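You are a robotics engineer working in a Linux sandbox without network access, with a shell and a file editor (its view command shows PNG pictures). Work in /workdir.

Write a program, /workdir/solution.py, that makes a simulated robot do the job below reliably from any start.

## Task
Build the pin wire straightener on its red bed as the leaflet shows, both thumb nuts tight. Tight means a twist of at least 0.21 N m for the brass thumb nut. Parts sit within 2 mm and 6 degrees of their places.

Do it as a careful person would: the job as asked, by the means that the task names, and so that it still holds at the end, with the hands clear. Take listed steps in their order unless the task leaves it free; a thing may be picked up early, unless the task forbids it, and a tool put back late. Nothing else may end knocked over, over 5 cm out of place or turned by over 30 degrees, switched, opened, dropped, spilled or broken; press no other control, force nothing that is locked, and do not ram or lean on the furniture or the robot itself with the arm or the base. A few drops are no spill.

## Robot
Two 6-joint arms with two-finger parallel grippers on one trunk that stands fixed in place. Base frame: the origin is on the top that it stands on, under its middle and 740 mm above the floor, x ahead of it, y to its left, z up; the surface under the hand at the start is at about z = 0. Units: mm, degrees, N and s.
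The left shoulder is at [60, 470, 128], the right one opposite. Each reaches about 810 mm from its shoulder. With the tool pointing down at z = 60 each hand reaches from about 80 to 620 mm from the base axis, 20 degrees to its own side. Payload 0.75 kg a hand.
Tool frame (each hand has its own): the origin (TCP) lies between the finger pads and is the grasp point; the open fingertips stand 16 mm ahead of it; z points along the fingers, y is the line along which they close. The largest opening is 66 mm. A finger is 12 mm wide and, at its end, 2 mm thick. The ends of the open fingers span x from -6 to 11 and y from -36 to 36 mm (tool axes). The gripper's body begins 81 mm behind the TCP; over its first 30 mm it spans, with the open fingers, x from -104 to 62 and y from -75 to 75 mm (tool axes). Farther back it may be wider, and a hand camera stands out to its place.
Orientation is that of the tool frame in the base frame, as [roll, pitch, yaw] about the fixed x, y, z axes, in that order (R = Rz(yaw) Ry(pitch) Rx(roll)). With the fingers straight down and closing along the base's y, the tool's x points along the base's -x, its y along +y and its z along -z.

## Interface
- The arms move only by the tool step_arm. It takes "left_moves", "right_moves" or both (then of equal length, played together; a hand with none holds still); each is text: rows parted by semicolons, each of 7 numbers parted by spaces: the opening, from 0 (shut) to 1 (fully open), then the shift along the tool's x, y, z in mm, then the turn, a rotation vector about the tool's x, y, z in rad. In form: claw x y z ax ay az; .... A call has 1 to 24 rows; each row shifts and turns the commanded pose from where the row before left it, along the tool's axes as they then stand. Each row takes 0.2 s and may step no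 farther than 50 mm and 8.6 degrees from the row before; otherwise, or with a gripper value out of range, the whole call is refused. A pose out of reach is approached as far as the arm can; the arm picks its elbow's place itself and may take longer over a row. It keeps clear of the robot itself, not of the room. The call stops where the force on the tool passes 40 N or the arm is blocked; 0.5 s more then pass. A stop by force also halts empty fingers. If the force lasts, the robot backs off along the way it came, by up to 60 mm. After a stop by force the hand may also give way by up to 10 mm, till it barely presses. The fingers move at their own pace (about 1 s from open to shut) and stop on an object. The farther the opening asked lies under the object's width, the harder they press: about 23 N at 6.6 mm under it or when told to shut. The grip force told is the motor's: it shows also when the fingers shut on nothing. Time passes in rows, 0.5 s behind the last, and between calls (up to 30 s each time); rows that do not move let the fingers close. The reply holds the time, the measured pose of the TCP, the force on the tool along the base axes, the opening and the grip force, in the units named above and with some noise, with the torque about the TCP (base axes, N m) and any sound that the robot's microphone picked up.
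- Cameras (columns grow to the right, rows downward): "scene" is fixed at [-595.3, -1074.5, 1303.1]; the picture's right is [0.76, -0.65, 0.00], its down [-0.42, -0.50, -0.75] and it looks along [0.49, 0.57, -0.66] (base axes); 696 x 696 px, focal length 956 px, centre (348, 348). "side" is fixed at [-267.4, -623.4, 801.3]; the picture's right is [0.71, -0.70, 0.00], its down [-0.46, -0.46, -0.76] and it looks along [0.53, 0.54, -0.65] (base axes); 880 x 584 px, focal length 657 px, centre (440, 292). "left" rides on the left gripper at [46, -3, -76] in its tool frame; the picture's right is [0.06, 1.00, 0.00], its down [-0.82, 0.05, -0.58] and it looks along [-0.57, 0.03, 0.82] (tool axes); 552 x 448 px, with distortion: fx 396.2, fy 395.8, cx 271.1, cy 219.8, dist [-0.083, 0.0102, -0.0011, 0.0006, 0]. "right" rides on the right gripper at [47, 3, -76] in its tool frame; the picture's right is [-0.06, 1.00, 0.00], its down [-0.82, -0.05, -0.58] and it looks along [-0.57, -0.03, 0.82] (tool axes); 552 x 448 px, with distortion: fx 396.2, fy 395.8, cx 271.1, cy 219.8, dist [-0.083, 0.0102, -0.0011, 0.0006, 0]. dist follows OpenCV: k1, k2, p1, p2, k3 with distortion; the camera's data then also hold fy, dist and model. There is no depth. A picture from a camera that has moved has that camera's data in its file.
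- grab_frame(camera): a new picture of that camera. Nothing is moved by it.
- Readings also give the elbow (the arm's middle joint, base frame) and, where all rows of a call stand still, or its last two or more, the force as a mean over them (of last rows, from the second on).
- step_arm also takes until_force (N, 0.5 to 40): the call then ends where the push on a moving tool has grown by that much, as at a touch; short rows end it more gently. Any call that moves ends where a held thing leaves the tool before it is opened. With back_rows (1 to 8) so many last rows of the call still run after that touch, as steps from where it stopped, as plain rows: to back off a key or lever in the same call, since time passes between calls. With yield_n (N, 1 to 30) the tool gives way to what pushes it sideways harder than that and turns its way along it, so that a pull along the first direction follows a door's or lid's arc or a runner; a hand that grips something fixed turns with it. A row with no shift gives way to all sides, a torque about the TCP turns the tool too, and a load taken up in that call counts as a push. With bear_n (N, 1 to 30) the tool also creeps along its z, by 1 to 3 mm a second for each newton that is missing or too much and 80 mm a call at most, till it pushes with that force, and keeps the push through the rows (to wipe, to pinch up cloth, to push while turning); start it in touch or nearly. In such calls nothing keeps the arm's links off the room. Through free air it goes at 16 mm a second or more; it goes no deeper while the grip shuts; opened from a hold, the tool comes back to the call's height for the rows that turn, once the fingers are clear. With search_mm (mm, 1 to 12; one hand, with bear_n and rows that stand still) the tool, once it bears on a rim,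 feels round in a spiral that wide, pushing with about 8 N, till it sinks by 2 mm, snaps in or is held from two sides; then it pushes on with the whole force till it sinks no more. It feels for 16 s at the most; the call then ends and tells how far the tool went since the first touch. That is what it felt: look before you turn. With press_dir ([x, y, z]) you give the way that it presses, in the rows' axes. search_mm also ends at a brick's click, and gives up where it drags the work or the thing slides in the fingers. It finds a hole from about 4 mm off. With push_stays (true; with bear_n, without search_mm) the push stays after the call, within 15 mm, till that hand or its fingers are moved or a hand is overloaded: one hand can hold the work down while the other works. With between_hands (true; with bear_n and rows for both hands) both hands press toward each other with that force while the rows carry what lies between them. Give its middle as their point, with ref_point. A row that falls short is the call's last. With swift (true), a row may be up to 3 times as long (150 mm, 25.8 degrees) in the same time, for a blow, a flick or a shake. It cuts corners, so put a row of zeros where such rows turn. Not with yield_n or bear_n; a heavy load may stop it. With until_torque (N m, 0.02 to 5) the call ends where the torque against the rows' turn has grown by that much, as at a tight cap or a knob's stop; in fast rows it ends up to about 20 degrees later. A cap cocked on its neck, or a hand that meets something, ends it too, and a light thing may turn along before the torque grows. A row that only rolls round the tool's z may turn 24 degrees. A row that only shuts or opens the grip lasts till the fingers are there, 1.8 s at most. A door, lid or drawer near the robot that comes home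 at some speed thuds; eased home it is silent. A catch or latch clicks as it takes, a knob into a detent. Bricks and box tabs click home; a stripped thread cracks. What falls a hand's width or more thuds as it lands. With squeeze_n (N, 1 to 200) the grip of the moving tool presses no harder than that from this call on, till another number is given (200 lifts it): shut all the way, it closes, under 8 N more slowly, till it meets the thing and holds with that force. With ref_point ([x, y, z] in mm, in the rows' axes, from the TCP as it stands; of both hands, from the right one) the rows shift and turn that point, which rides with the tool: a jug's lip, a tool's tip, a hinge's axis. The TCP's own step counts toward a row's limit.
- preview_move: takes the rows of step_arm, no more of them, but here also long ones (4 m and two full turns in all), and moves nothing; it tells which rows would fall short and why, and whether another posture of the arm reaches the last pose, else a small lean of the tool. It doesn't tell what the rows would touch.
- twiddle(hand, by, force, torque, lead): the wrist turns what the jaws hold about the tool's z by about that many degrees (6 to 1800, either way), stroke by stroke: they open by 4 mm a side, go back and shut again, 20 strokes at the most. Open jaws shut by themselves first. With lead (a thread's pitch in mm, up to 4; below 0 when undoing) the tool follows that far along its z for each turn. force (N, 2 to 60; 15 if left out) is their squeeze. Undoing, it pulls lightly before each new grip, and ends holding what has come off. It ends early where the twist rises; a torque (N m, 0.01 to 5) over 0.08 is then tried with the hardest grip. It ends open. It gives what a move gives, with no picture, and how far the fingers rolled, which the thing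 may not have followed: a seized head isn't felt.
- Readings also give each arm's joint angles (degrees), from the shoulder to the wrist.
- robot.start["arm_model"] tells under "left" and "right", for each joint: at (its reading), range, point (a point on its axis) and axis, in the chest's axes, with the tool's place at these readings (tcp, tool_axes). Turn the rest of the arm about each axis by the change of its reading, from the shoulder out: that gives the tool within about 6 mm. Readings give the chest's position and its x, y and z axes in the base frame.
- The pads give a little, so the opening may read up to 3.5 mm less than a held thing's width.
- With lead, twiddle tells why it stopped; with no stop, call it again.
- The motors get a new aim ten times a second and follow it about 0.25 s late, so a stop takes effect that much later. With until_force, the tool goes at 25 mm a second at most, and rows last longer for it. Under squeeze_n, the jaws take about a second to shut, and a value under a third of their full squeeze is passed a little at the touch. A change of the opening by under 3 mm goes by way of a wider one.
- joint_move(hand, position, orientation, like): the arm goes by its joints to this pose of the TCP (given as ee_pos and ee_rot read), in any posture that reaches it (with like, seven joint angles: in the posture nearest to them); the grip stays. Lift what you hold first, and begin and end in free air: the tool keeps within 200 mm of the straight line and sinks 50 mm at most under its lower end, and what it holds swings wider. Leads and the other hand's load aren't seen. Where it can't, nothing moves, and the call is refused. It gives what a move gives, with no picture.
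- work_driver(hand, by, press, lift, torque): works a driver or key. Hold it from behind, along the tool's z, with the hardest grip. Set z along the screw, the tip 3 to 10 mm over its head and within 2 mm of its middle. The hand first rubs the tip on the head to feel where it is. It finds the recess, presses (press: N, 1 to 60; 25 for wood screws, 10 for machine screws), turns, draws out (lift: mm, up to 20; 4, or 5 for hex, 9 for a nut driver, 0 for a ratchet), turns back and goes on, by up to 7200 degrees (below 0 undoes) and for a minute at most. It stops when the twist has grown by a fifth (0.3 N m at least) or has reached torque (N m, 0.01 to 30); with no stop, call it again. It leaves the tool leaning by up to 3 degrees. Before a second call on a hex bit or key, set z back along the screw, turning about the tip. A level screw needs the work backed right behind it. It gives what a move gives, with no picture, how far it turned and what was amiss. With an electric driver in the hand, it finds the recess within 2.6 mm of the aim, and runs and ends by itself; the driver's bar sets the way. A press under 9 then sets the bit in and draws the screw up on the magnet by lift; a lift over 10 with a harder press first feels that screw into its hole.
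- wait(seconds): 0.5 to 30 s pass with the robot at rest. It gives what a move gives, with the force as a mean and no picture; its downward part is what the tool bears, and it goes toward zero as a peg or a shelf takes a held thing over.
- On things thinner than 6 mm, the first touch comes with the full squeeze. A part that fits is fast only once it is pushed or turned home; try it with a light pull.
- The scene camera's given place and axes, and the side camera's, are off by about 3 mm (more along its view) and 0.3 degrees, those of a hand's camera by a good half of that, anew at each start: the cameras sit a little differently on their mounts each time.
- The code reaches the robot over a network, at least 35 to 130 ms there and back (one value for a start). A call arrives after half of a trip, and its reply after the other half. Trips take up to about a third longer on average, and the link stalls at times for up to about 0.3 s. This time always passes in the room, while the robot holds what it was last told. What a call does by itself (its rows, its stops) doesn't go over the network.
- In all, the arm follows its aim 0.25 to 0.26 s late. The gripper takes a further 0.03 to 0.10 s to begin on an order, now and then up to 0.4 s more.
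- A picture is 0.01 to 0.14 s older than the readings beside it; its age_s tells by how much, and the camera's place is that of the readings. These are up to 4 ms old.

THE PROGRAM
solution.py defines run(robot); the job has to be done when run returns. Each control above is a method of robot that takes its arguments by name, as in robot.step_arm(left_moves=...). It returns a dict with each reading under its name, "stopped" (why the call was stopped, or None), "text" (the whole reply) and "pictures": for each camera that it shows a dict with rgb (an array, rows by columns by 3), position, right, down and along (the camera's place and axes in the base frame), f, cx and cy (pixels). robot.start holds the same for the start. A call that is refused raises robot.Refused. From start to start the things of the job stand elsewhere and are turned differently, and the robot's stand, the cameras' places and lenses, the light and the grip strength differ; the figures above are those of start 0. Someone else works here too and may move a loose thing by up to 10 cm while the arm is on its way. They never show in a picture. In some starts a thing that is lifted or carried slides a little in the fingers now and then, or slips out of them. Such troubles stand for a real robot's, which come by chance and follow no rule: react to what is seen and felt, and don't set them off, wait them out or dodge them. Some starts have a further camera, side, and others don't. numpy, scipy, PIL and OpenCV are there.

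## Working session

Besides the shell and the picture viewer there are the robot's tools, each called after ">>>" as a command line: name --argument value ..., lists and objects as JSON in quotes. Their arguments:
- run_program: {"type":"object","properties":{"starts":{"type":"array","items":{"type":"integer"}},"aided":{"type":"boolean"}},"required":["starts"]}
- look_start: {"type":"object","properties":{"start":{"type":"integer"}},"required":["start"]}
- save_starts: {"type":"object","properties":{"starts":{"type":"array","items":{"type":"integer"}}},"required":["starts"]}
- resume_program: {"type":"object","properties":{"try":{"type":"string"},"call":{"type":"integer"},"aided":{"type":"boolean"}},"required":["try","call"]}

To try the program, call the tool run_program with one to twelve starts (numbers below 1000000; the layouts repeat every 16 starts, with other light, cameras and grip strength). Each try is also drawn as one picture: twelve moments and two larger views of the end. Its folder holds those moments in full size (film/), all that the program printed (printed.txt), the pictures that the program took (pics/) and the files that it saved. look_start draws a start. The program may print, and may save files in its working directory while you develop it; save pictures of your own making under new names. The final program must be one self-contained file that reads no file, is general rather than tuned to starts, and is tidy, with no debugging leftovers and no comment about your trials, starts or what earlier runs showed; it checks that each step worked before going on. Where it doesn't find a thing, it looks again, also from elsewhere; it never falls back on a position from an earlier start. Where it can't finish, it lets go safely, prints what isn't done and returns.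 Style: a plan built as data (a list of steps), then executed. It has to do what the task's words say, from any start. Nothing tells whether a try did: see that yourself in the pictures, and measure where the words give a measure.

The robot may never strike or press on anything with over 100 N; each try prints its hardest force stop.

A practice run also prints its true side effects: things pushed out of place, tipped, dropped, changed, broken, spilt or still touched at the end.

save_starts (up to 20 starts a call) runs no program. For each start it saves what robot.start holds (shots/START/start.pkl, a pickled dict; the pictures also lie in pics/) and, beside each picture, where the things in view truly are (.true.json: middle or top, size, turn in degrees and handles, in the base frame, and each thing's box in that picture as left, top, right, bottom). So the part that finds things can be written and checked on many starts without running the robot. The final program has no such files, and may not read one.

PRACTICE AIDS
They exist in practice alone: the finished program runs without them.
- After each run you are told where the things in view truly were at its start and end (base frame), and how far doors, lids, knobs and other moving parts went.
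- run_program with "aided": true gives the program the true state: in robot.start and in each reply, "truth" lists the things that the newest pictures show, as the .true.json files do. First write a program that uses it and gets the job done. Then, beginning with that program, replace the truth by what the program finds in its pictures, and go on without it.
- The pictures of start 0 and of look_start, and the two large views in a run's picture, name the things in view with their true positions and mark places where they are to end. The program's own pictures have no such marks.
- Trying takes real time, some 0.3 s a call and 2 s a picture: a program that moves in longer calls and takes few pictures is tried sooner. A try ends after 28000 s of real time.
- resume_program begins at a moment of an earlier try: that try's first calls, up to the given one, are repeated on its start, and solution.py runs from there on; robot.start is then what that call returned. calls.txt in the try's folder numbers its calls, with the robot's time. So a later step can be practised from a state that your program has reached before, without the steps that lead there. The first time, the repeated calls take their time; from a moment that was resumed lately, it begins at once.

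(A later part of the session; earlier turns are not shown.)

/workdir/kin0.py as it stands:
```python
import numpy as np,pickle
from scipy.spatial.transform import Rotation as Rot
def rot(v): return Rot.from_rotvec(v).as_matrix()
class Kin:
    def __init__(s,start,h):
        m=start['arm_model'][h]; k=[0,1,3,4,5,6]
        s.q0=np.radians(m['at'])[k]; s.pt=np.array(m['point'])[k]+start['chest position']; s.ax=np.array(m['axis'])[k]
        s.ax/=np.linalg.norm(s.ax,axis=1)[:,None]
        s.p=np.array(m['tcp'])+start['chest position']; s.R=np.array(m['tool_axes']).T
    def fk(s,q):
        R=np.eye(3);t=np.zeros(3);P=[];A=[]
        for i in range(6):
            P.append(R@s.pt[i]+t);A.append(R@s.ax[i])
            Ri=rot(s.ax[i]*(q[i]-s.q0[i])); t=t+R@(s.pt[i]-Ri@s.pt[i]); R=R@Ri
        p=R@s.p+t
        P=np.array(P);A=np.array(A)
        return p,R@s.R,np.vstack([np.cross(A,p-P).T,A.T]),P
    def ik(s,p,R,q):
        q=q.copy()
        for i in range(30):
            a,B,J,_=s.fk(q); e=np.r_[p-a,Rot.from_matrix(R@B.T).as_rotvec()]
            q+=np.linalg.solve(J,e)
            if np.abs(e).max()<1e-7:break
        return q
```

View /workdir/v/m.png

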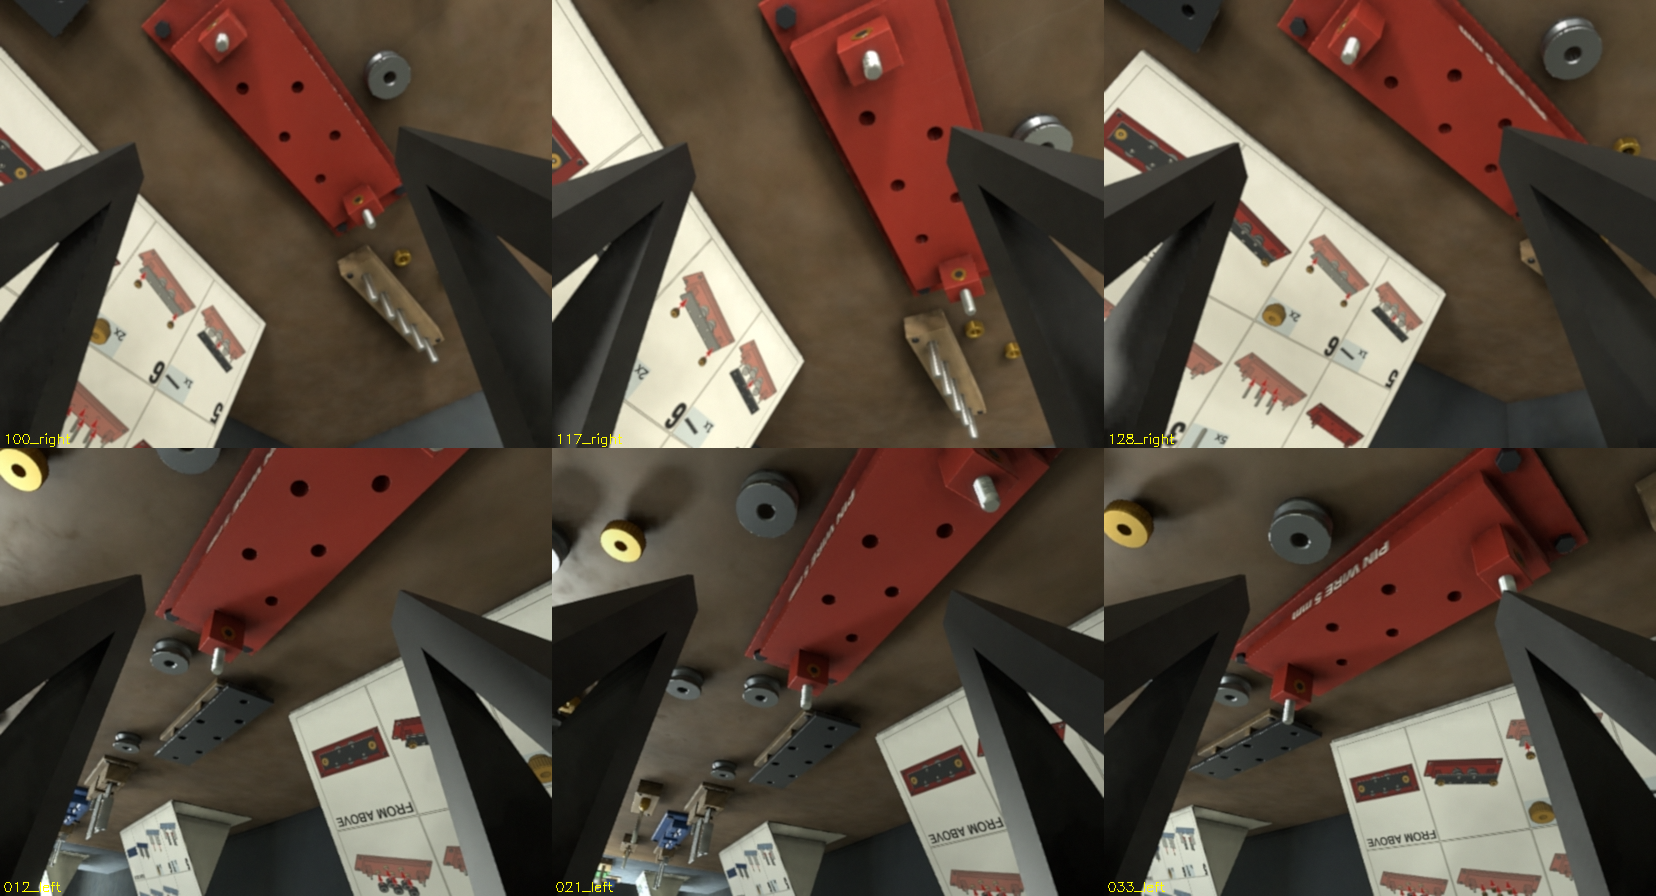

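```bash
cd /workdir; cat > cal1.py <<'EOF'
from kin0 import *
import cv2,sys,itertools
from scipy.optimize import least_squares
np.set_printoptions(precision=2,suppress=True,linewidth=170)
def load(run):
    log=pickle.load(open(f'runs/{run}/log.pkl','rb')); out=[];last=None
    for e in log:
        if e[0]=='go': last=e[-1]
        if e[0]=='pic':
            h=e[1]; out.append((h,last,e[2]['pictures'][h]))
    return log[0][1],out
def Kmat(p): return np.array([[p['f'],0,p['cx']],[0,p.get('fy',p['f']),p['cy']],[0,0,1]])
def campose(p):
    R=np.array([p['right'],p['down'],p['along']]).T; return Rot.from_matrix(R).as_matrix(),np.array(p['position'])
def proj(p,R,t,X):
    c=(X-t)@R; x,y=c[:,0]/c[:,2],c[:,1]/c[:,2]; k1,k2,p1,p2,_=p.get('dist',np.zeros(5)); r=x*x+y*y; s=1+k1*r+k2*r*r
    return np.c_[p['f']*(x*s+2*p1*x*y+p2*(r+2*x*x))+p['cx'],p.get('fy',p['f'])*(y*s+p1*(r+2*y*y)+2*p2*x*y)+p['cy']]
def rays(p,R,uv):
    n=cv2.undistortPoints(np.array(uv,float).reshape(-1,1,2),Kmat(p),np.array(p.get('dist',np.zeros(5)))).reshape(-1,2)
    return np.c_[n,np.ones(len(n))]@R.T
def holes(p):
    a=cv2.GaussianBlur(p['rgb'].astype(np.float32),(0,0),0.7); r=a[...,0]
    red=((r>1.7*a[...,1])&(r>40)).astype(np.uint8)
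    bg=cv2.morphologyEx(r,cv2.MORPH_CLOSE,cv2.getStructuringElement(2,(41,41)))
    m=(r<0.72*bg).astype(np.uint8); n,l,s,c=cv2.connectedComponentsWithStats(m); out=[]
    for i in range(1,n):
        if not 30<s[i,4]<1200: continue
        b=(l==i).astype(np.uint8); ring=cv2.dilate(b,np.ones((9,9)))-cv2.dilate(b,np.ones((5,5)))
        if red[ring>0].mean()<0.97: continue
        cs=max(cv2.findContours(b,0,1)[0],key=len)
        if len(cs)<6: continue
        (x,y),(w,h),_=cv2.fitEllipse(cs)
        if s[i,4]>0.9*np.pi*w*h/4 and min(w,h)>0.4*max(w,h): out.append(c[i])
    return np.array(out).reshape(-1,2)
if __name__=='__main__':
  for run,bx in(('003_start0',283),('003_start4',333),('003_start9',333)):
    st,D=load(run)
    M=np.array([[17,-56],[17,0],[17,56],[-17,-28],[-17,28]])
    obs=[]
    for i,(h,r,p) in enumerate(D):
        uv=holes(p); R,t=campose(p)
        if len(uv)<5: continue
        d=rays(p,R,uv); X=(t+d*((22-t[2])/d[:,2:]))[:,:2]
        best=None
        for pm in itertools.permutations(range(len(uv)),5):
            Y=X[list(pm)]; e=Y-M; c=e.mean(0); s=np.abs(e-c).max()
            if best is None or s<best[0]: best=(s,pm,c)
        if best[0]<12:
            obs.append((i,uv[list(best[1])]))
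            if len(obs)%6==0: print(run,i,h,best[0].round(1),best[2],np.linalg.norm(X[best[1][0]]-X[best[1][2]]).round(1))
    pickle.dump(obs,open(f'obs_{run}.pkl','wb')); print(len(obs))
    for h in('left','right'):
        p=st['pictures'][h];R,t=campose(p);Q=Rot.from_euler('xyz',st[h+'_ee_rot'],degrees=True).as_matrix()
        print(h,Q.T@(t-st[h+'_ee_pos']),(Q.T@R).round(4).tolist())
EOF
python3 cal1.py
```

```text
003_start0 5 left 3.7 [270.73   3.57] 110.0
003_start0 15 left 2.8 [274.74   1.8 ] 110.7
003_start0 25 left 3.1 [276.45  -3.93] 114.1
003_start0 36 right 2.6 [277.65   0.71] 111.2
003_start0 42 right 4.2 [278.77  -7.8 ] 104.4
003_start0 49 right 2.3 [275.08  -0.09] 110.8
003_start0 58 right 2.2 [274.18  -2.02] 111.8
003_start0 64 right 2.5 [277.8   -1.28] 112.3
52
left [ 46.69  -2.44 -75.44] [[0.0606, -0.8166, -0.574], [0.9982, 0.0503, 0.0338], [0.0013, -0.575, 0.8182]]
right [ 46.72   3.21 -76.34] [[-0.0585, -0.8165, -0.5744], [0.9983, -0.0475, -0.0342], [0.0006, -0.5754, 0.8179]]
003_start4 8 left 4.4 [331.73  32.29] 103.6
003_start4 19 left 4.5 [343.25  22.95] 115.3
003_start4 25 left 5.4 [328.75  27.95] 101.6
003_start4 32 left 2.4 [340.19  29.54] 109.5
003_start4 41 right 2.1 [323.27   1.53] 108.6
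003_start4 53 right 1.7 [324.35   6.52] 111.4
003_start4 61 right 1.8 [327.41   7.  ] 111.9
46
left [ 46.39  -2.72 -75.54] [[0.0612, -0.8172, -0.5731], [0.9981, 0.0507, 0.0343], [0.001, -0.5741, 0.8188]]
right [ 46.06   3.06 -76.56] [[-0.0588, -0.8173, -0.5732], [0.9983, -0.0469, -0.0355], [0.0021, -0.5743, 0.8186]]
003_start9 9 left 1.6 [334.96   7.12] 110.6
003_start9 18 left 2.4 [330.77  11.64] 109.0
003_start9 25 left 2.0 [334.04  10.54] 109.8
003_start9 33 left 2.0 [333.28  11.11] 109.3
003_start9 40 right 2.7 [345.18   2.96] 110.3
003_start9 47 right 4.2 [342.06  -2.85] 104.2
003_start9 53 right 4.2 [344.21  -9.01] 104.1
003_start9 60 right 4.3 [343.67  -3.47] 104.2
003_start9 66 right 8.0 [332.27 -13.11] 96.2
58
left [ 45.85  -2.62 -75.23] [[0.0607, -0.8159, -0.5749], [0.9982, 0.0497, 0.0347], [0.0002, -0.576, 0.8175]]
right [ 45.78   2.48 -76.58] [[-0.0591, -0.8155, -0.5758], [0.9983, -0.0489, -0.0332], [-0.0011, -0.5767, 0.8169]]
```

```bash
cd /workdir; cat > cal2.py <<'EOF'
from cal1 import *
MASS=[(1,0.8,(0,1,0.7)),(2,0.32,(1,2,0.5)),(3,0.41,(2,3,.5)),(4,0.12,(3,4,.4))]
def torque(K,q):
    p,R,J,P=K.fk(q); A=J[3:].T
    pts=[(1,0.8,P[1]+0.72*(P[2]-P[1])),(2,0.32,P[2]+.5*(P[3]-P[2])),(3,0.41,P[3]+.5*(P[4]-P[3])),(4,0.12,P[4]+.45*(P[5]-P[4])),(5,0.8,p-R[:,2]*105-R[:,0]*10)]
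    return np.array([sum(m*9.81e-3*np.cross(c-P[j],[0,0,-1])@A[j] for l,m,c in pts if l>=j) for j in range(6)])
def prep(run):
    st,D=load(run); obs=pickle.load(open(f'obs_{run}.pkl','rb')); K={h:Kin(st,h) for h in('left','right')}; out={'left':[],'right':[]}
    for i,uv in obs:
        h,r,p=D[i]; q=np.radians(r[h+'_joint angles'])[[0,1,3,4,5,6]]
        Q=Rot.from_euler('xyz',st[h+'_ee_rot'],degrees=True).as_matrix(); R0,t0=campose(st['pictures'][h])
        Rc,tc=Q.T@R0,Q.T@(t0-st[h+'_ee_pos']); R,t=campose(p); Rm=R@Rc.T; pm=t-Rm@tc
        q=K[h].ik(pm,Rm,q); out[h].append(dict(i=i,uv=uv,p=p,q=q,tau=torque(K[h],q),Rc=Rc,tc=tc,K=K[h]))
    return out
if __name__=='__main__':
  for run,bx in(('003_start0',283),('003_start4',333),('003_start9',333)):
    O=prep(run)
    def res(x,show=False):
        bed=x[:4]; a,b=x[4:6]; M=np.array([[a,-b,0],[a,0,0],[a,b,0],[-a,-b/2,0],[-a,b/2,0]])@rot([0,0,bed[3]/100]).T+bed[:3]; r=[]
        for k,h in enumerate(O):
            y=x[6+17*k:23+17*k]; rr=[]
            for o in O[h]:
                q=o['q']+np.radians(y[:6]+np.r_[0,y[6:11]]*o['tau']); p,R,_,_=o['K'].fk(q)
                rr.append((proj(o['p'],R@o['Rc']@rot(np.radians(y[14:17])),p+R@(o['tc']+y[11:14]),M)-o['uv']).ravel())
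            if show: print(h,'off',y[:6],'flex',y[6:11],'cam',y[11:],'rms',np.sqrt(np.mean(np.square(rr))).round(2),'within',np.sqrt(np.mean([np.var(a.reshape(5,2),axis=0) for a in rr])).round(2))
            r+=rr+[y[:6]/3,y[6:11]/2,y[11:14]/1.5,y[14:]/.15]
        return np.concatenate(r)
    s=least_squares(res,np.r_[bx,0,22,0,17,56,np.zeros(34)],loss='soft_l1'); print(run,s.x[:6]); res(s.x,True)
  print(np.array([o['tau'] for o in O['left']])[:8])
EOF
time python3 cal2.py
```

```text
003_start0 [279.51  13.09  19.7    0.77  17.5   56.01]
left off [ 0.4   0.6  -0.76 -2.39  1.8  -2.5 ] flex [-0.03  0.    0.01  0.05 -0.43] cam [-0.16 -0.94  0.64 -0.01 -0.02 -0.  ] rms 0.23 within 0.12
right off [ 0.78 -0.03  0.53 -0.62 -2.77  1.89] flex [-0.01  0.04 -0.33 -0.09  0.07] cam [-2.26  0.3   1.56 -0.03 -0.03 -0.02] rms 0.24 within 0.15
003_start4 [336.98   7.38  18.42  -0.52  17.5   56.01]
left off [-0.52  0.11 -0.18  2.18 -2.56  0.34] flex [-0.02  0.05  0.09 -0.13 -0.18] cam [ 1.35  0.14 -2.22  0.02  0.03  0.02] rms 0.23 within 0.11
right off [-0.04  0.82 -0.17 -1.43 -0.93  1.96] flex [-0.03 -0.03  0.06  0.12  0.1 ] cam [0.35 0.97 0.07 0.11 0.06 0.04] rms 0.22 within 0.14
003_start9 [334.36  13.78  20.12   1.06  17.54  55.85]
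left off [-1.22 -0.54  0.35  1.38  0.99  1.13] flex [ 0.02 -0.07  0.11 -0.03 -0.04] cam [-0.27  0.24 -0.3  -0.07 -0.02 -0.02] rms 0.21 within 0.12
right off [-1.34 -0.18 -0.74  4.81 -0.72 -2.96] flex [-0.    0.06 -0.12 -0.19  0.16] cam [ 1.04 -0.42 -2.05  0.1   0.09  0.05] rms 8.73 within 4.2
[[ 0.    7.17  4.09 -0.09  0.11  0.  ]
 [ 0.    7.4   4.17 -0.08  0.15  0.  ]
 [ 0.    8.05  4.1   0.14  0.15 -0.  ]
 [ 0.    7.54  4.07 -0.15  0.13  0.  ]
 [ 0.    8.34  4.1   0.16  0.08 -0.  ]
 [ 0.    7.51  4.05 -0.04  0.1   0.01]
 [ 0.    8.23  4.1   0.21  0.12 -0.  ]
 [ 0.    6.52  4.16 -0.13  0.22  0.  ]]
real	0m57.491s
user	1m4.020s
sys	0m0.285s
```

```bash
cd /workdir; cat > fr1.py <<'EOF'
from cal2 import *
for run in('003_start0','003_start4','003_start9'):
  log=pickle.load(open(f'runs/{run}/log.pkl','rb')); st=log[0][1]
  for h in('left','right'):
    K=Kin(st,h); prev=None; E=[];V=[];T=[];Dq=[]
    for e in log:
        if e[0]!='go' or e[1]!=h: continue
        _,_,p,R,r=e; q=np.radians(r[h+'_joint angles'])[[0,1,3,4,5,6]]
        qc=K.ik(p,R,q); qm=K.ik(np.array(r[h+'_ee_pos']),Rot.from_euler('xyz',r[h+'_ee_rot'],degrees=True).as_matrix(),q)
        if prev is not None:
            v=np.linalg.solve(K.fk(qc)[2],np.r_[p-prev[0],Rot.from_matrix(R@prev[1].T).as_rotvec()])
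            E.append(np.degrees(qm-qc));V.append(np.degrees(v));T.append(torque(K,q));Dq.append(np.degrees(qm-q))
        prev=(p,R)
    E,V,T=map(np.array,(E,V,T)); print(run,h,'pose-vs-joint',np.mean(Dq,0),np.std(Dq,0))
    for j in range(6):
        s=''
        for sg in(1,-1):
            m=V[:,j]*sg>3
            s+=f' dir{sg:+d} n={m.sum():2d} mean {E[m,j].mean():5.2f} sd {E[m,j].std():.2f}'
            if j in(1,2,3,4):
                c=np.polyfit(T[m,j],E[m,j],1); s+=f' fit {c[0]:5.2f}*t{c[1]:+5.2f} sd {np.std(E[m,j]-np.polyval(c,T[m,j])):.2f} |'
        print('  ',j,s)
EOF
python3 fr1.py
```

```text
003_start0 left pose-vs-joint [-0.04  0.06 -0.11  0.01  0.05 -0.03] [0.03 0.05 0.09 0.04 0.07 0.05]
   0  dir+1 n=14 mean -0.06 sd 0.13 dir-1 n=18 mean  0.09 sd 0.16
   1  dir+1 n=25 mean  0.24 sd 0.33 fit -0.05*t+0.58 sd 0.32 | dir-1 n=11 mean  1.31 sd 0.47 fit  0.23*t-0.12 sd 0.13 |
   2  dir+1 n=13 mean -0.78 sd 0.26 fit  1.65*t-7.56 sd 0.20 | dir-1 n=23 mean -0.05 sd 0.46 fit  2.21*t-8.92 sd 0.42 |
   3  dir+1 n=16 mean -0.57 sd 0.17 fit -0.37*t-0.61 sd 0.16 | dir-1 n=14 mean -0.27 sd 0.20 fit  0.03*t-0.27 sd 0.20 |
   4  dir+1 n=23 mean  0.17 sd 0.28 fit -0.52*t+0.20 sd 0.28 | dir-1 n=12 mean  0.58 sd 0.22 fit -0.82*t+0.73 sd 0.19 |
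   5  dir+1 n=16 mean -0.14 sd 0.16 dir-1 n=19 mean  0.13 sd 0.26
003_start0 right pose-vs-joint [-0.04 -0.01 -0.01  0.    0.02 -0.05] [0.04 0.05 0.07 0.05 0.07 0.05]
   0  dir+1 n=16 mean  0.06 sd 0.11 dir-1 n=15 mean  0.34 sd 0.15
   1  dir+1 n=19 mean  0.09 sd 0.22 fit  0.10*t-0.72 sd 0.18 | dir-1 n=15 mean  1.32 sd 0.34 fit  0.25*t-0.13 sd 0.15 |
   2  dir+1 n=15 mean  0.09 sd 0.21 fit  0.72*t-2.92 sd 0.19 | dir-1 n=22 mean  0.81 sd 0.26 fit  0.85*t-2.62 sd 0.25 |
   3  dir+1 n=15 mean -0.94 sd 0.16 fit  0.23*t-0.95 sd 0.15 | dir-1 n=14 mean -0.73 sd 0.19 fit -0.28*t-0.69 sd 0.18 |
   4  dir+1 n=23 mean -0.40 sd 0.25 fit -0.41*t-0.37 sd 0.24 | dir-1 n=13 mean  0.04 sd 0.17 fit -0.27*t+0.10 sd 0.16 |
   5  dir+1 n=19 mean  0.06 sd 0.28 dir-1 n=17 mean  0.57 sd 0.19
003_start4 left pose-vs-joint [-0.01 -0.01  0.03 -0.   -0.03  0.01] [0.04 0.04 0.08 0.05 0.06 0.05]
   0  dir+1 n=12 mean -0.07 sd 0.18 dir-1 n=19 mean  0.03 sd 0.20
   1  dir+1 n=22 mean  0.19 sd 0.40 fit -0.04*t+0.52 sd 0.40 | dir-1 n=14 mean  1.15 sd 0.41 fit  0.22*t-0.23 sd 0.25 |
   2  dir+1 n=13 mean -0.51 sd 0.52 fit -1.60*t+6.15 sd 0.51 | dir-1 n=23 mean  0.04 sd 0.60 fit  2.68*t-11.01 sd 0.52 |
   3  dir+1 n=19 mean -0.38 sd 0.15 fit -0.06*t-0.39 sd 0.15 | dir-1 n=13 mean -0.09 sd 0.21 fit -0.97*t+0.10 sd 0.17 |
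   4  dir+1 n=25 mean  0.13 sd 0.38 fit -0.57*t+0.21 sd 0.37 | dir-1 n=10 mean  0.54 sd 0.34 fit -1.84*t+0.95 sd 0.31 |
   5  dir+1 n=21 mean -0.09 sd 0.25 dir-1 n=16 mean  0.17 sd 0.26
003_start4 right pose-vs-joint [-0.01 -0.    0.    0.01 -0.01 -0.01] [0.03 0.04 0.06 0.06 0.06 0.05]
   0  dir+1 n=15 mean  0.02 sd 0.19 dir-1 n=15 mean  0.17 sd 0.23
   1  dir+1 n=24 mean  0.13 sd 0.31 fit  0.05*t-0.20 sd 0.30 | dir-1 n=11 mean  1.33 sd 0.31 fit  0.19*t+0.10 sd 0.20 |
   2  dir+1 n=12 mean -0.06 sd 0.24 fit -0.08*t+0.28 sd 0.24 | dir-1 n=24 mean  0.69 sd 0.53 fit -1.13*t+5.32 sd 0.52 |
   3  dir+1 n=17 mean -1.06 sd 0.31 fit -0.44*t-1.05 sd 0.30 | dir-1 n=15 mean -0.73 sd 0.16 fit -0.04*t-0.72 sd 0.16 |
   4  dir+1 n=23 mean -0.13 sd 0.38 fit  0.50*t-0.17 sd 0.38 | dir-1 n=11 mean  0.34 sd 0.26 fit -0.20*t+0.39 sd 0.26 |
   5  dir+1 n=17 mean  0.05 sd 0.18 dir-1 n=16 mean  0.57 sd 0.47
003_start9 left pose-vs-joint [-0.04 -0.01 -0.02  0.   -0.01 -0.04] [0.03 0.05 0.06 0.05 0.07 0.05]
   0  dir+1 n=13 mean  0.06 sd 0.23 dir-1 n=15 mean  0.01 sd 0.17
   1  dir+1 n=23 mean  0.07 sd 0.42 fit  0.04*t-0.22 sd 0.42 | dir-1 n= 9 mean  1.23 sd 0.22 fit  0.05*t+0.92 sd 0.22 |
   2  dir+1 n= 7 mean -0.33 sd 0.28 fit -0.86*t+3.26 sd 0.26 | dir-1 n=28 mean  0.52 sd 0.66 fit -0.07*t+0.79 sd 0.66 |
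   3  dir+1 n=16 mean -0.39 sd 0.18 fit -0.15*t-0.40 sd 0.18 | dir-1 n=11 mean -0.25 sd 0.17 fit -0.21*t-0.22 sd 0.16 |
   4  dir+1 n=23 mean -0.23 sd 0.45 fit -0.30*t-0.19 sd 0.45 | dir-1 n= 9 mean  0.26 sd 0.35 fit  0.79*t+0.07 sd 0.33 |
   5  dir+1 n=19 mean -0.06 sd 0.28 dir-1 n=19 mean  0.39 sd 0.33
003_start9 right pose-vs-joint [-0.01  0.04 -0.08  0.    0.03 -0.02] [0.03 0.05 0.07 0.05 0.07 0.04]
   0  dir+1 n=16 mean  0.20 sd 0.16 dir-1 n=16 mean  0.19 sd 0.14
   1  dir+1 n=23 mean -0.01 sd 0.34 fit -0.03*t+0.21 sd 0.34 | dir-1 n=10 mean  1.10 sd 0.60 fit  0.40*t-1.41 sd 0.28 |
   2  dir+1 n=12 mean -0.10 sd 0.28 fit  0.93*t-3.92 sd 0.27 | dir-1 n=23 mean  0.83 sd 0.39 fit  1.02*t-3.36 sd 0.38 |
   3  dir+1 n=16 mean -0.81 sd 0.17 fit -0.29*t-0.82 sd 0.16 | dir-1 n=17 mean -0.73 sd 0.17 fit -0.16*t-0.71 sd 0.17 |
   4  dir+1 n=26 mean -0.14 sd 0.26 fit  0.02*t-0.14 sd 0.26 | dir-1 n=10 mean  0.29 sd 0.25 fit  0.04*t+0.28 sd 0.25 |
   5  dir+1 n=19 mean  0.11 sd 0.30 dir-1 n=17 mean  0.35 sd 0.21
```

```bash
cd /workdir; cat > solution.py <<'EOF'
import sys; sys.path.insert(0,'/workdir')
import numpy as np, pickle, os, time
from scipy.spatial.transform import Rotation as Rot
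EOF
sed -n '3,$p' kin0.py >> solution.py; cat >> solution.py <<'EOF'
def pose(r,h):
    return np.array(r[h+'_ee_pos'],float), Rot.from_euler('xyz',r[h+'_ee_rot'],degrees=True).as_matrix()
DOWN=np.diag([-1.,1,-1])
def ori(yaw,lean,side=0):
    return Rot.from_euler('z',yaw,degrees=True).as_matrix()@Rot.from_euler('yx',[-lean,side],degrees=True).as_matrix()@DOWN
def run(robot):
    log=[('start',robot.start)]
    cmd={h:pose(robot.start,h) for h in('left','right')}
    def go(h,p,R=DOWN,g=1.0,step=35,n=None,tag='go',still=0):
        p=np.array(p,float); p0,R0=cmd[h]
        rv=Rot.from_matrix(R0.T@R).as_rotvec()
        n=n or int(max(1,np.ceil(np.linalg.norm(p-p0)/step),np.ceil(np.linalg.norm(rv)/0.13)))
        rows=[];Rc=R0
        for i in range(n):
            d=Rc.T@(p-p0)/n
            rows.append(f"{g} "+" ".join(f"{v:.6f}" for v in [*d,*(rv/n)]))
            Rc=Rc@Rot.from_rotvec(rv/n).as_matrix()
        rows+=[f"{g} 0 0 0 0 0 0"]*still
        for i in range(0,len(rows),24):
            r=robot.step_arm(**{h+'_moves':';'.join(rows[i:i+24])})
        cmd[h]=(p,R)
        log.append((tag,h,p,R,r))
        return r
    h='left'; K=Kin(robot.start,h)
    go('right',[300,-470,230])
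    p,R=np.array([270,10,150.]),ori(-90,12)
    r=go(h,p,R); q=K.ik(p,R,np.radians(r[h+'_joint angles'])[[0,1,3,4,5,6]])
    sg=np.array([1,1,-1,1,1,1])
    for s,n in((1,16),(-1,22),(1,20)):
        for i in range(n):
            q=q+np.radians(0.12)*s*sg; go(h,*K.fk(q)[:2],tag='st')
        for i in range(3):
            log.append(('wait',h,*cmd[h],robot.wait(seconds=2+4*i)))
    for k in range(8):
        p=np.array([270+(k%4)*1.,10,150.])
        go(h,p+[0,0,25],R); 
        for z in(12,6,0,-6,-12): go(h,p+[0,0,z],R,n=2 if k<4 else 5,tag='dn')
    pickle.dump(log,open('log.pkl','wb'))
EOF
```

```text
(no output)
```

>>> run_program --starts '[0]'

```text
start 0: the program ran to its end; ended at 173 s after 117 calls; force stops 0; side effects: none; picture: runs/004_start0/film.png
truly, at the start (base frame, mm): roller axle middle [330.0, 374.0, 34.0], turned -90.0 degrees; brass spacer middle [195.0, 316.0, 5.0], turned -106.0 degrees; grooved roller middle [185.0, -158.0, 9.0], turned -65.0 degrees; roller axle middle [330.0, 332.0, 34.0], turned -90.0 degrees; brass spacer middle [183.0, 76.0, 5.0], turned -138.0 degrees; grooved roller middle [421.0, -298.0, 9.0], turned 11.0 degrees; roller axle middle [330.0, 290.0, 34.0], turned -90.0 degrees; brass spacer middle [80.0, 233.0, 5.0], turned -74.0 degrees; grooved roller middle [98.0, -321.0, 9.0], turned 170.0 degrees; roller axle middle [330.0, 248.0, 34.0], turned -90.0 degrees; brass spacer middle [271.0, 338.0, 5.0], turned 104.0 degrees; grooved roller middle [218.0, -348.0, 9.0], turned -75.0 degrees; roller axle middle [330.0, 206.0, 34.0], turned -90.0 degrees; brass spacer middle [345.0, 60.0, 5.0], turned -140.0 degrees; grooved roller middle [110.0, -16.0, 9.0], turned 1.0 degrees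; black bridge plate middle [350.0, -280.0, 21.0], turned -90.0 degrees
truly, at the end (base frame, mm): roller axle middle [330.0, 374.0, 34.0], turned -90.0 degrees; brass spacer middle [195.0, 316.0, 5.0], turned -106.0 degrees; grooved roller middle [185.0, -158.0, 9.0], turned -65.0 degrees; roller axle middle [330.0, 332.0, 34.0], turned -90.0 degrees; brass spacer middle [183.0, 76.0, 5.0], turned -138.0 degrees; grooved roller middle [421.0, -298.0, 9.0], turned 11.0 degrees; roller axle middle [330.0, 290.0, 34.0], turned -90.0 degrees; brass spacer middle [80.0, 233.0, 5.0], turned -74.0 degrees; grooved roller middle [98.0, -321.0, 9.0], turned 170.0 degrees; roller axle middle [330.0, 248.0, 34.0], turned -90.0 degrees; brass spacer middle [271.0, 338.0, 5.0], turned 104.0 degrees; grooved roller middle [218.0, -348.0, 9.0], turned -75.0 degrees; roller axle middle [330.0, 206.0, 34.0], turned -90.0 degrees; brass spacer middle [345.0, 60.0, 5.0], turned -140.0 degrees; grooved roller middle [110.0, -16.0, 9.0], turned 1.0 degrees; black bridge plate middle [350.0, -280.0, 21.0], turned -90.0 degrees
```

```bash
cd /workdir; cat > fr2.py <<'EOF'
from cal2 import *
import glob
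run=sorted(glob.glob('runs/*'))[-1]
log=pickle.load(open(f'{run}/log.pkl','rb')); st=log[0][1]; h='left'; K=Kin(st,h)
for e in log[2:]:
    tag,_,p,R,r=e; q=np.radians(r[h+'_joint angles'])[[0,1,3,4,5,6]]; pm=np.array(r[h+'_ee_pos'])
    qc=K.ik(p,R,q); qm=K.ik(pm,Rot.from_euler('xyz',r[h+'_ee_rot'],degrees=True).as_matrix(),q)
    print(tag[0],' '.join(f'{v*100:.0f}' for v in np.degrees(qm-qc)),'|',*((pm-p).round(1) if tag=='dn' else ''))
EOF
python3 fr2.py
```

```text
g -13 -29 80 -30 12 -8 |
s -3 9 19 -47 21 4 |
s 2 -9 42 -57 -6 8 |
s 7 -15 41 -65 -9 22 |
s -0 10 -6 -81 45 28 |
s -5 2 10 -94 23 23 |
s -9 -1 23 -59 12 23 |
s 1 1 11 -69 22 24 |
s -4 -9 26 -82 5 19 |
s 8 -16 40 -65 -12 21 |
s -4 -7 36 -46 -2 10 |
s -15 -17 45 -58 -13 -1 |
s -2 -8 40 -71 2 21 |
s -3 -22 57 -84 -14 21 |
s -12 6 21 -47 16 9 |
s -11 -9 37 -61 2 10 |
s 4 -16 38 -68 -4 24 |
w 5 -11 35 -68 -5 25 |
w 9 -2 27 -69 -8 28 |
w 9 3 29 -64 -23 27 |
s 21 15 17 -52 -11 39 |
s 20 26 9 -38 -1 37 |
s 21 40 -8 -24 15 37 |
s 27 53 -28 -23 20 28 |
s 19 59 -11 -7 11 16 |
s 29 79 -32 -44 35 31 |
s 25 86 -36 -37 43 19 |
s 14 104 -62 -22 65 9 |
s 26 103 -24 -32 17 23 |
s 25 115 -31 -18 25 20 |
s 24 130 -47 -35 36 18 |
s 23 142 -58 -21 50 17 |
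s 35 152 -69 -40 58 28 |
s 23 163 -82 -24 74 16 |
s 34 154 -43 -53 25 36 |
s 23 166 -63 -35 48 14 |
s 13 176 -75 -20 64 4 |
s 26 168 -64 -48 41 19 |
s 34 175 -75 -43 53 19 |
s 19 175 -66 -21 50 1 |
s 30 166 -58 -46 33 4 |
s 27 176 -76 -32 54 1 |
w 27 168 -71 -41 52 4 |
w 20 151 -63 -35 52 -4 |
w 18 127 -50 -39 50 -3 |
s 6 114 -39 -51 40 -15 |
s -4 99 -25 -51 24 -19 |
s -11 86 -15 -59 6 -26 |
s -13 71 -1 -34 25 -31 |
s -5 65 3 -50 15 -21 |
s 3 50 19 -65 -1 -13 |
s -9 40 26 -42 8 -25 |
s -13 23 40 -54 -1 -40 |
s -2 14 43 -62 -5 -20 |
s -11 0 62 -48 -32 -27 |
s -17 -10 70 -61 -42 -33 |
s -6 -5 26 -67 22 -11 |
s 2 -2 21 -82 10 -2 |
s -9 -10 28 -42 2 -8 |
s -7 -23 41 -56 -12 -5 |
s -8 -7 37 -65 -1 -8 |
s 2 -19 46 -72 -8 0 |
s -5 -10 52 -40 -16 -2 |
s -13 -19 59 -42 -21 -21 |
s -11 7 19 -58 23 -6 |
w -5 13 2 -58 34 -9 |
w -3 21 -6 -54 26 -8 |
w 2 29 -16 -55 27 -3 |
g 8 163 20 -19 20 26 |
d 10 141 -84 -26 65 42 | 0.7 -1.6 -8.0
d 9 121 -62 -36 58 43 | 0.7 -0.7 -7.5
d 9 108 -75 -34 62 36 | 0.8 -1.0 -5.7
d 7 90 -80 -35 63 37 | 1.0 -1.0 -3.8
d 5 74 -85 -38 71 28 | 1.2 -0.8 -2.2
g 20 134 55 -25 -11 9 |
d 19 112 -40 -33 47 31 | -0.3 -0.7 -7.9
d 14 103 -55 -29 61 28 | -0.1 -0.6 -6.4
d 19 88 -72 -40 66 39 | 0.0 -1.0 -4.1
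d 19 68 -43 -41 34 49 | 0.0 -0.8 -3.8
d 16 52 -57 -44 51 40 | 0.3 -0.6 -1.7
g 29 115 56 -39 -12 12 |
d 30 94 -29 -48 34 36 | -0.8 -0.8 -7.0
d 26 86 -73 -48 64 37 | -0.2 -1.2 -3.9
d 24 68 -61 -53 56 39 | -0.1 -0.8 -3.0
d 26 52 -59 -55 48 53 | -0.1 -1.0 -1.6
d 25 33 -60 -59 54 46 | 0.0 -0.7 0.0
g 31 100 54 -34 -3 5 |
d 28 77 -30 -36 36 23 | -1.0 -0.8 -5.4
d 26 70 -52 -43 50 36 | -0.6 -0.9 -3.6
d 25 54 -69 -51 57 31 | -0.1 -1.1 -1.3
d 31 40 -70 -58 58 41 | -0.4 -1.2 0.0
d 21 18 -55 -51 57 31 | -0.1 -0.4 1.1
g 8 125 20 -41 13 25 |
d 7 103 -72 -45 59 45 | 1.3 -0.8 -5.4
d 7 91 -87 -43 64 38 | 1.4 -1.1 -3.5
d 11 78 -89 -56 74 58 | 1.3 -0.8 -2.3
d 9 54 -72 -54 59 47 | 1.3 -0.5 -1.1
d 5 36 -84 -52 67 37 | 1.6 -0.6 1.1
g 20 107 8 -40 21 18 |
d 23 86 -104 -49 73 46 | 0.5 -1.9 -2.1
d 19 74 -115 -49 74 46 | 0.9 -2.1 -0.4
d 20 55 -107 -54 71 50 | 0.9 -1.8 0.8
d 21 46 -118 -60 76 55 | 1.1 -2.0 2.1
d 21 35 -133 -61 79 59 | 1.3 -2.5 3.9
g 33 103 -35 -46 33 27 |
d 33 82 -146 -47 86 60 | 0.1 -3.3 0.6
d 28 78 -156 -47 100 57 | 0.4 -3.1 1.4
d 28 56 -156 -50 88 51 | 0.7 -3.4 3.5
d 28 49 -163 -53 101 64 | 0.7 -3.3 4.4
d 33 53 -162 -64 90 73 | 0.8 -3.7 4.0
g 42 118 -55 -46 37 26 |
d 44 104 -157 -52 84 61 | -0.4 -4.2 -0.7
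d 40 94 -175 -54 89 71 | 0.2 -4.5 1.2
d 42 78 -167 -57 83 66 | 0.1 -4.4 2.1
d 40 70 -174 -62 85 68 | 0.5 -4.5 3.2
d 37 73 -195 -63 103 67 | 0.9 -4.7 4.0
```

```bash
cd /workdir; cat > fr3.py <<'EOF'
from cal2 import *
import glob
run=sorted(glob.glob('runs/*'))[-1]
log=pickle.load(open(f'{run}/log.pkl','rb')); st=log[0][1]; h='left'; K=Kin(st,h)
q0=None
for e in log[2:46]:
    tag,_,p,R,r=e; q=np.radians(r[h+'_joint angles'])[[0,1,3,4,5,6]]; pm=np.array(r[h+'_ee_pos'])
    qc=K.ik(p,R,q)
    if q0 is None: q0=np.round(np.degrees(q)); qq=qc
    print(tag[0],f'{np.degrees(qc-qq)[0]*100:.0f}:',' '.join(f'{v*10:.0f}' for v in np.degrees(q)-q0),'|',*(pm-p).round(1),'|',*(pm-K.fk(q)[0]).round(1))
EOF
python3 fr3.py
```

```text
g 0: 3 3 2 3 5 0 | 0.2 4.3 -2.3 | 1.1 -0.2 -0.1
s 12: 4 8 -5 3 6 3 | 1.0 2.1 -2.2 | 0.2 -0.3 -0.0
s 24: 6 9 -6 3 6 5 | 0.9 2.2 -1.8 | 0.2 0.1 0.3
s 36: 8 9 -6 3 6 7 | 0.7 2.0 -1.2 | 0.4 -0.0 0.5
s 48: 8 12 -11 3 12 9 | 1.8 2.3 -1.0 | 0.2 -0.3 0.4
s 60: 9 13 -12 3 12 9 | 2.6 2.6 -1.2 | 0.3 0.0 0.1
s 72: 10 14 -12 8 12 10 | 1.9 2.4 -1.5 | 0.6 0.2 0.1
s 84: 12 15 -13 8 14 12 | 1.4 2.1 -1.1 | 0.5 -0.4 0.5
s 96: 13 15 -13 8 14 13 | 2.2 2.5 -1.1 | 0.8 -0.3 0.2
s 108: 15 16 -13 10 14 15 | 0.8 1.9 -1.1 | 0.3 -0.6 0.6
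s 120: 15 17 -14 13 15 15 | 1.1 2.1 -1.6 | 0.2 -0.6 -0.0
s 132: 15 18 -15 13 15 15 | 2.4 2.7 -1.2 | 0.0 -0.3 0.3
s 144: 18 20 -17 13 18 17 | 1.6 2.6 -1.9 | 0.4 -0.1 -0.0
s 156: 19 21 -17 13 18 18 | 2.0 3.0 -1.6 | 0.3 0.0 0.7
s 168: 19 24 -21 18 22 19 | 1.8 2.3 -2.0 | 0.2 -0.3 0.3
s 180: 20 24 -21 18 22 20 | 2.1 2.7 -1.5 | 0.0 -0.3 0.4
s 192: 23 24 -22 18 22 23 | 1.1 2.2 -1.0 | 0.0 -0.1 -0.1
w 192: 23 24 -22 18 22 23 | 1.1 2.0 -1.2 | 0.0 -0.3 -0.3
w 192: 23 25 -22 19 21 23 | 1.0 1.5 -1.6 | 0.1 -0.4 0.1
w 192: 24 26 -23 19 21 23 | 1.0 1.0 -2.0 | 0.7 -0.1 0.0
s 180: 24 26 -23 19 21 23 | -0.3 0.3 -2.4 | 0.7 -0.1 0.0
s 168: 23 26 -23 19 21 22 | -0.6 0.1 -3.0 | 0.9 0.0 -0.2
s 156: 21 26 -23 19 21 20 | -1.0 -0.3 -3.3 | 0.1 -0.3 -0.1
s 144: 20 26 -23 19 19 18 | -1.3 -1.2 -3.3 | 0.0 -0.3 0.2
s 132: 19 26 -22 19 19 16 | -1.2 -0.7 -4.7 | 0.8 0.1 -0.2
s 120: 18 26 -22 13 19 16 | -0.9 -0.6 -5.5 | -0.2 -0.3 -0.4
s 108: 17 26 -22 13 19 14 | -0.8 -0.5 -5.9 | 0.3 0.2 -0.4
s 96: 15 26 -21 13 19 12 | -0.3 -0.7 -6.1 | 0.7 -0.4 0.4
s 84: 15 26 -18 11 14 11 | -0.9 -1.0 -7.9 | 0.5 0.1 0.4
s 72: 13 26 -18 11 14 10 | -1.2 -1.3 -8.6 | -0.1 -0.1 0.1
s 60: 12 26 -17 8 13 9 | -0.5 -1.3 -9.1 | 0.2 -0.2 0.7
s 48: 11 25 -17 8 13 8 | -0.8 -1.5 -9.5 | 0.4 -0.1 -0.2
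s 36: 11 25 -17 6 13 8 | -1.2 -1.8 -9.9 | 0.7 -0.0 -0.2
s 24: 8 25 -17 6 13 6 | -0.6 -1.6 -10.2 | 0.1 -0.2 -0.1
s 12: 8 23 -13 2 8 6 | -0.6 -1.7 -11.4 | 0.2 -0.1 -0.5
s -0: 6 23 -12 2 8 2 | -0.2 -1.6 -11.4 | 0.4 -0.4 0.5
s -12: 4 22 -12 3 8 0 | 0.1 -1.4 -11.6 | 0.7 -0.1 -0.2
s -24: 4 21 -10 -1 5 0 | 0.1 -1.8 -11.5 | 0.6 -0.1 0.5
s -36: 3 20 -9 -1 5 -1 | -0.7 -2.2 -11.6 | 0.5 -0.6 0.5
s -48: 1 20 -9 -1 5 -3 | -0.3 -1.8 -12.0 | 0.6 -0.1 0.5
s -60: 1 17 -6 -5 1 -4 | -0.2 -2.0 -11.6 | 0.7 -0.2 0.2
s -72: -1 17 -6 -5 1 -6 | -0.4 -2.2 -11.5 | 0.2 -0.4 0.7
w -72: -1 16 -6 -5 1 -6 | -0.2 -1.9 -11.1 | 0.4 -0.1 0.3
w -72: -2 14 -5 -5 1 -6 | 0.0 -1.4 -10.1 | 0.0 -0.4 0.1
```

```bash
cd /workdir; cat > cal3.py <<'EOF'
from cal2 import *
M=np.array([[17.5,-56,20],[17.5,0,20],[17.5,56,20],[-17.5,-28,20],[-17.5,28,20]])
def fit(run,bx):
    O=prep(run); out={}
    for h in O:
        def res(y):
            rr=[]
            for o in O[h]:
                p,R,_,_=o['K'].fk(o['q']+np.radians(y[:6]))
                rr.append((proj(o['p'],R@o['Rc']@rot(np.radians(y[9:12])),p+R@(o['tc']+y[6:9]),M+[bx,10,0])-o['uv']).ravel())
            return np.concatenate(rr+[y[:6]/10,y[6:9]/5,y[9:]/.5])
        s=least_squares(res,np.zeros(12),loss='cauchy'); print(run,h,s.x,np.median(np.abs(s.fun)))
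        o=O[h][0]; out[h]=(s.x,o['K'],o['Rc'],o['tc'])
    return out
def truecam(C,h,r,p):
    y,K,Rc,tc=C[h]; q=np.radians(r[h+'_joint angles'])[[0,1,3,4,5,6]]
    R,t=campose(p); Rm=R@Rc.T; q=K.ik(t-Rm@tc,Rm,q); a,R,_,_=K.fk(q+np.radians(y[:6]))
    return R@Rc@rot(np.radians(y[9:12])),a+R@(tc+y[6:9])
if __name__=='__main__':
    V=[]
    for run,bx in(('003_start0',280),('003_start4',330),('003_start9',330)):
        C=fit(run,bx)
        for rn in [run]+(['002_start0'] if bx==280 else []):
            for i,(h,r,p) in enumerate(load(rn)[1]):
                R,t=truecam(C,h,r,p); V.append(dict(name=f'{rn}:{i}{h[0]}',p=p,R=R,t=t-[bx,10,0]))
    pickle.dump(V,open('views.pkl','wb'))
EOF
python3 cal3.py; cat > top.py <<'EOF'
from cal1 import *
V={v['name']:v for v in pickle.load(open('views.pkl','rb'))}
def plane(v,o,ex,ey,a,b,s):
    A,B=np.meshgrid(np.arange(a[0],a[1],1/s),np.arange(b[0],b[1],1/s))
    X=np.array(o)+A.reshape(-1,1)*ex+B.reshape(-1,1)*ey
    uv=proj(v['p'],v['R'],v['t'],X).astype(np.float32); c=(X-v['t'])@v['R']; uv[(c[:,2]<=0)|(np.hypot(c[:,0],c[:,1])>1.3*c[:,2])]=-99
    return cv2.remap(v['p']['rgb'],uv[:,0].reshape(A.shape),uv[:,1].reshape(A.shape),cv2.INTER_CUBIC)[...,::-1]
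def tri(*obs):
    A=np.zeros((3,3));b=np.zeros(3);L=[]
    for n,u,w in obs:
        v=V[n]; d=rays(v['p'],v['R'],[[u,w]])[0]; d/=np.linalg.norm(d); P=np.eye(3)-np.outer(d,d); A+=P;b+=P@v['t'];L.append((P,v['t']))
    x=np.linalg.solve(A,b); return x.round(1),max(np.linalg.norm(P@(x-t)) for P,t in L).round(1)
def onz(n,u,w,z):
    v=V[n]; d=rays(v['p'],v['R'],[[u,w]])[0]; return (v['t']+d*(z-v['t'][2])/d[2]).round(1)
EOF
python3 -c "
from top import *
print([n for n in V if n.startswith('002')])
n=['002_start0:%d%s'%(i,'l' if i<6 else 'r') for i in range(12)]
R0,R1,R2,R3,R4,R5=n[6:]
print('stud top',tri((R2,1538-1104,298),(R5,1372-1104,660-448),(R4,610-552,598-448)))
print('stud L',tri((R4,1074-552,563-448),(n[3],1606-1104,116),(n[2],1379-1104,521-448)))
print('bolt near R',tri((R2,1454-1104,171),(R3,372,705-448),(R5,1282-1104,494-448),(R4,572-552,493-448)))
print('bolt far R',tri((R2,1450-1104,270),(R3,360,810-448),(R5,1316-1104,655-448)))
print('base corner near',tri((R2,1431-1104,147),(R3,341,670-448),(R5,1248-1104,460-448)))
print('base corner far',tri((R2,1430-1104,281),(R3,335,820-448),(R5,1297-1104,671-448)))
print('block corner near',tri((R2,1490-1104,173),(R3,419,713-448),(R5,1316-1104,484-448),(R4,588-552,485-448)))
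for u,w in((55,67),(492,30),(216,68),(324,60),(177,134),(274,127),(374,120),(97,112),(453,84)): print('plate',onz(R0,u,w,24))
for u,w in((62,74),(161,68),(261,67),(359,65),(455,64)): print('axle',onz(n[0],u,w,60))
for u,w in((266,121),(409,117)): print('axle',onz(n[1],u,w,60))
print('rack hole',tri((n[0],260,48),(n[1],817-552,86)), 'corner',tri((n[0],457,86),(n[1],1073-552,128)),tri((n[0],476,5),(n[1],1104-552,24)))
print('leaf',onz(R0,357,214,0),onz(R1,933-552,256,0),onz(R2,1318-1104,383,0),onz(n[0],133,248,0),onz(R0,337,362,0),onz(n[0],167,390,0))
print('stand',onz(R0,107,47,8),onz(R0,434,19,8))
"

```

```text
003_start0 left [ 0.62  0.11 -0.53 -2.55  1.27 -2.72 -1.61  0.32  1.38  0.22 -0.21 -0.13] 0.3494184625333503
003_start0 right [ 0.61 -0.44  0.92 -0.63 -2.53  2.03 -0.94 -0.28  2.97 -0.28  0.08  0.07] 0.21128882689144746
003_start4 left [ 0.17  0.08  0.13  2.11 -2.09  1.36  0.83  4.62 -6.2   0.18 -0.73 -0.24] 0.556815450348644
003_start4 right [ 0.67  0.29 -0.01 -1.37 -0.95  2.19  0.48  1.19 -0.28  0.15  0.09  0.06] 0.1831114740647024
003_start9 left [-0.61 -0.21 -0.14  1.38  1.    1.12 -0.02  0.29 -0.33 -0.11 -0.03 -0.03] 0.13886070626614355
003_start9 right [-1.21 -0.86 -0.04  4.91 -0.41 -2.51  4.19 -0.66  1.56 -0.25  0.14  0.09] 0.4941303569474016
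['002_start0:0l', '002_start0:1l', '002_start0:2l', '002_start0:3l', '002_start0:4l', '002_start0:5l', '002_start0:6r', '002_start0:7r', '002_start0:8r', '002_start0:9r', '002_start0:10r', '002_start0:11r']
stud top (array([  0.2, -97.3,  66.3]), np.float64(1.9))
stud L (array([  0.6, 100. ,  64.3]), np.float64(0.9))
bolt near R (array([ -35.4, -127.9,    9.7]), np.float64(0.4))
bolt far R (array([  36.5, -127.4,    9.4]), np.float64(0.3))
base corner near (array([ -47.1, -139.1,    2.3]), np.float64(0.7))
base corner far (array([  47.2, -139.3,    7.2]), np.float64(0.4))
block corner near (array([ -39.3, -112.8,   19.9]), np.float64(0.6))
plate [  45.1 -400.5   24. ]
plate [  44.  -175.9   24. ]
plate [  53.9 -316.3   24. ]
plate [  54.2 -260.7   24. ]
plate [  88.9 -344.2   24. ]
plate [  89.2 -288.8   24. ]
plate [  89.1 -232.6   24. ]
plate [  71.6 -386.1   24. ]
plate [  71.1 -191.1   24. ]
axle [ 49.9 198.7  60. ]
axle [ 49.3 241.2  60. ]
axle [ 50.2 282.9  60. ]
axle [ 50.  324.1  60. ]
axle [ 49.6 365.9  60. ]
axle [ 49.6 282.9  60. ]
axle [ 49.5 324.8  60. ]
rack hole (array([ 49.9, 283. ,  25.9]), np.float64(0.2)) corner (array([ 71.6, 390.3,  19.2]), np.float64(0.4)) (array([ 31.4, 392.9,  13.9]), np.float64(0.4))
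leaf [ 173.1 -233.2    0. ] [ 173.4 -233.3    0. ] [ 173.8 -235.5    0. ] [195.5 183.1   0. ] [ 366.1 -242.     0. ] [393.  174.2   0. ]
stand [  41.5 -376.3    8. ] [  40.9 -200.5    8. ]
```

```bash
cd /workdir; python3 -c "
from top import *
def crop(n,u,v,r):
    a=cv2.getRectSubPix(V[n]['p']['rgb'],(2*r,2*r),(u,v))[...,::-1]; return cv2.resize(a,(400,400),interpolation=cv2.INTER_CUBIC)
n=['002_start0:%d%s'%(i,'l' if i<6 else 'r') for i in range(12)]
a=[crop(n[9],253,120,75),crop(n[7],238,230,50),crop(n[8],30,65,45),crop(n[10],368,181,25),crop(n[11],268,170,70),crop(n[9],440,380,70),crop(n[1],409,100,50),crop(n[11],375,173,25),crop(n[7],170,47,35),crop(n[7],267,138,30),crop(n[4],376,218,28),crop(n[8],170,320,120)]
cv2.imwrite('v/m.png',np.vstack([np.hstack(a[i:i+4]) for i in(0,4,8)]))
"
```

```text
(no output)
```

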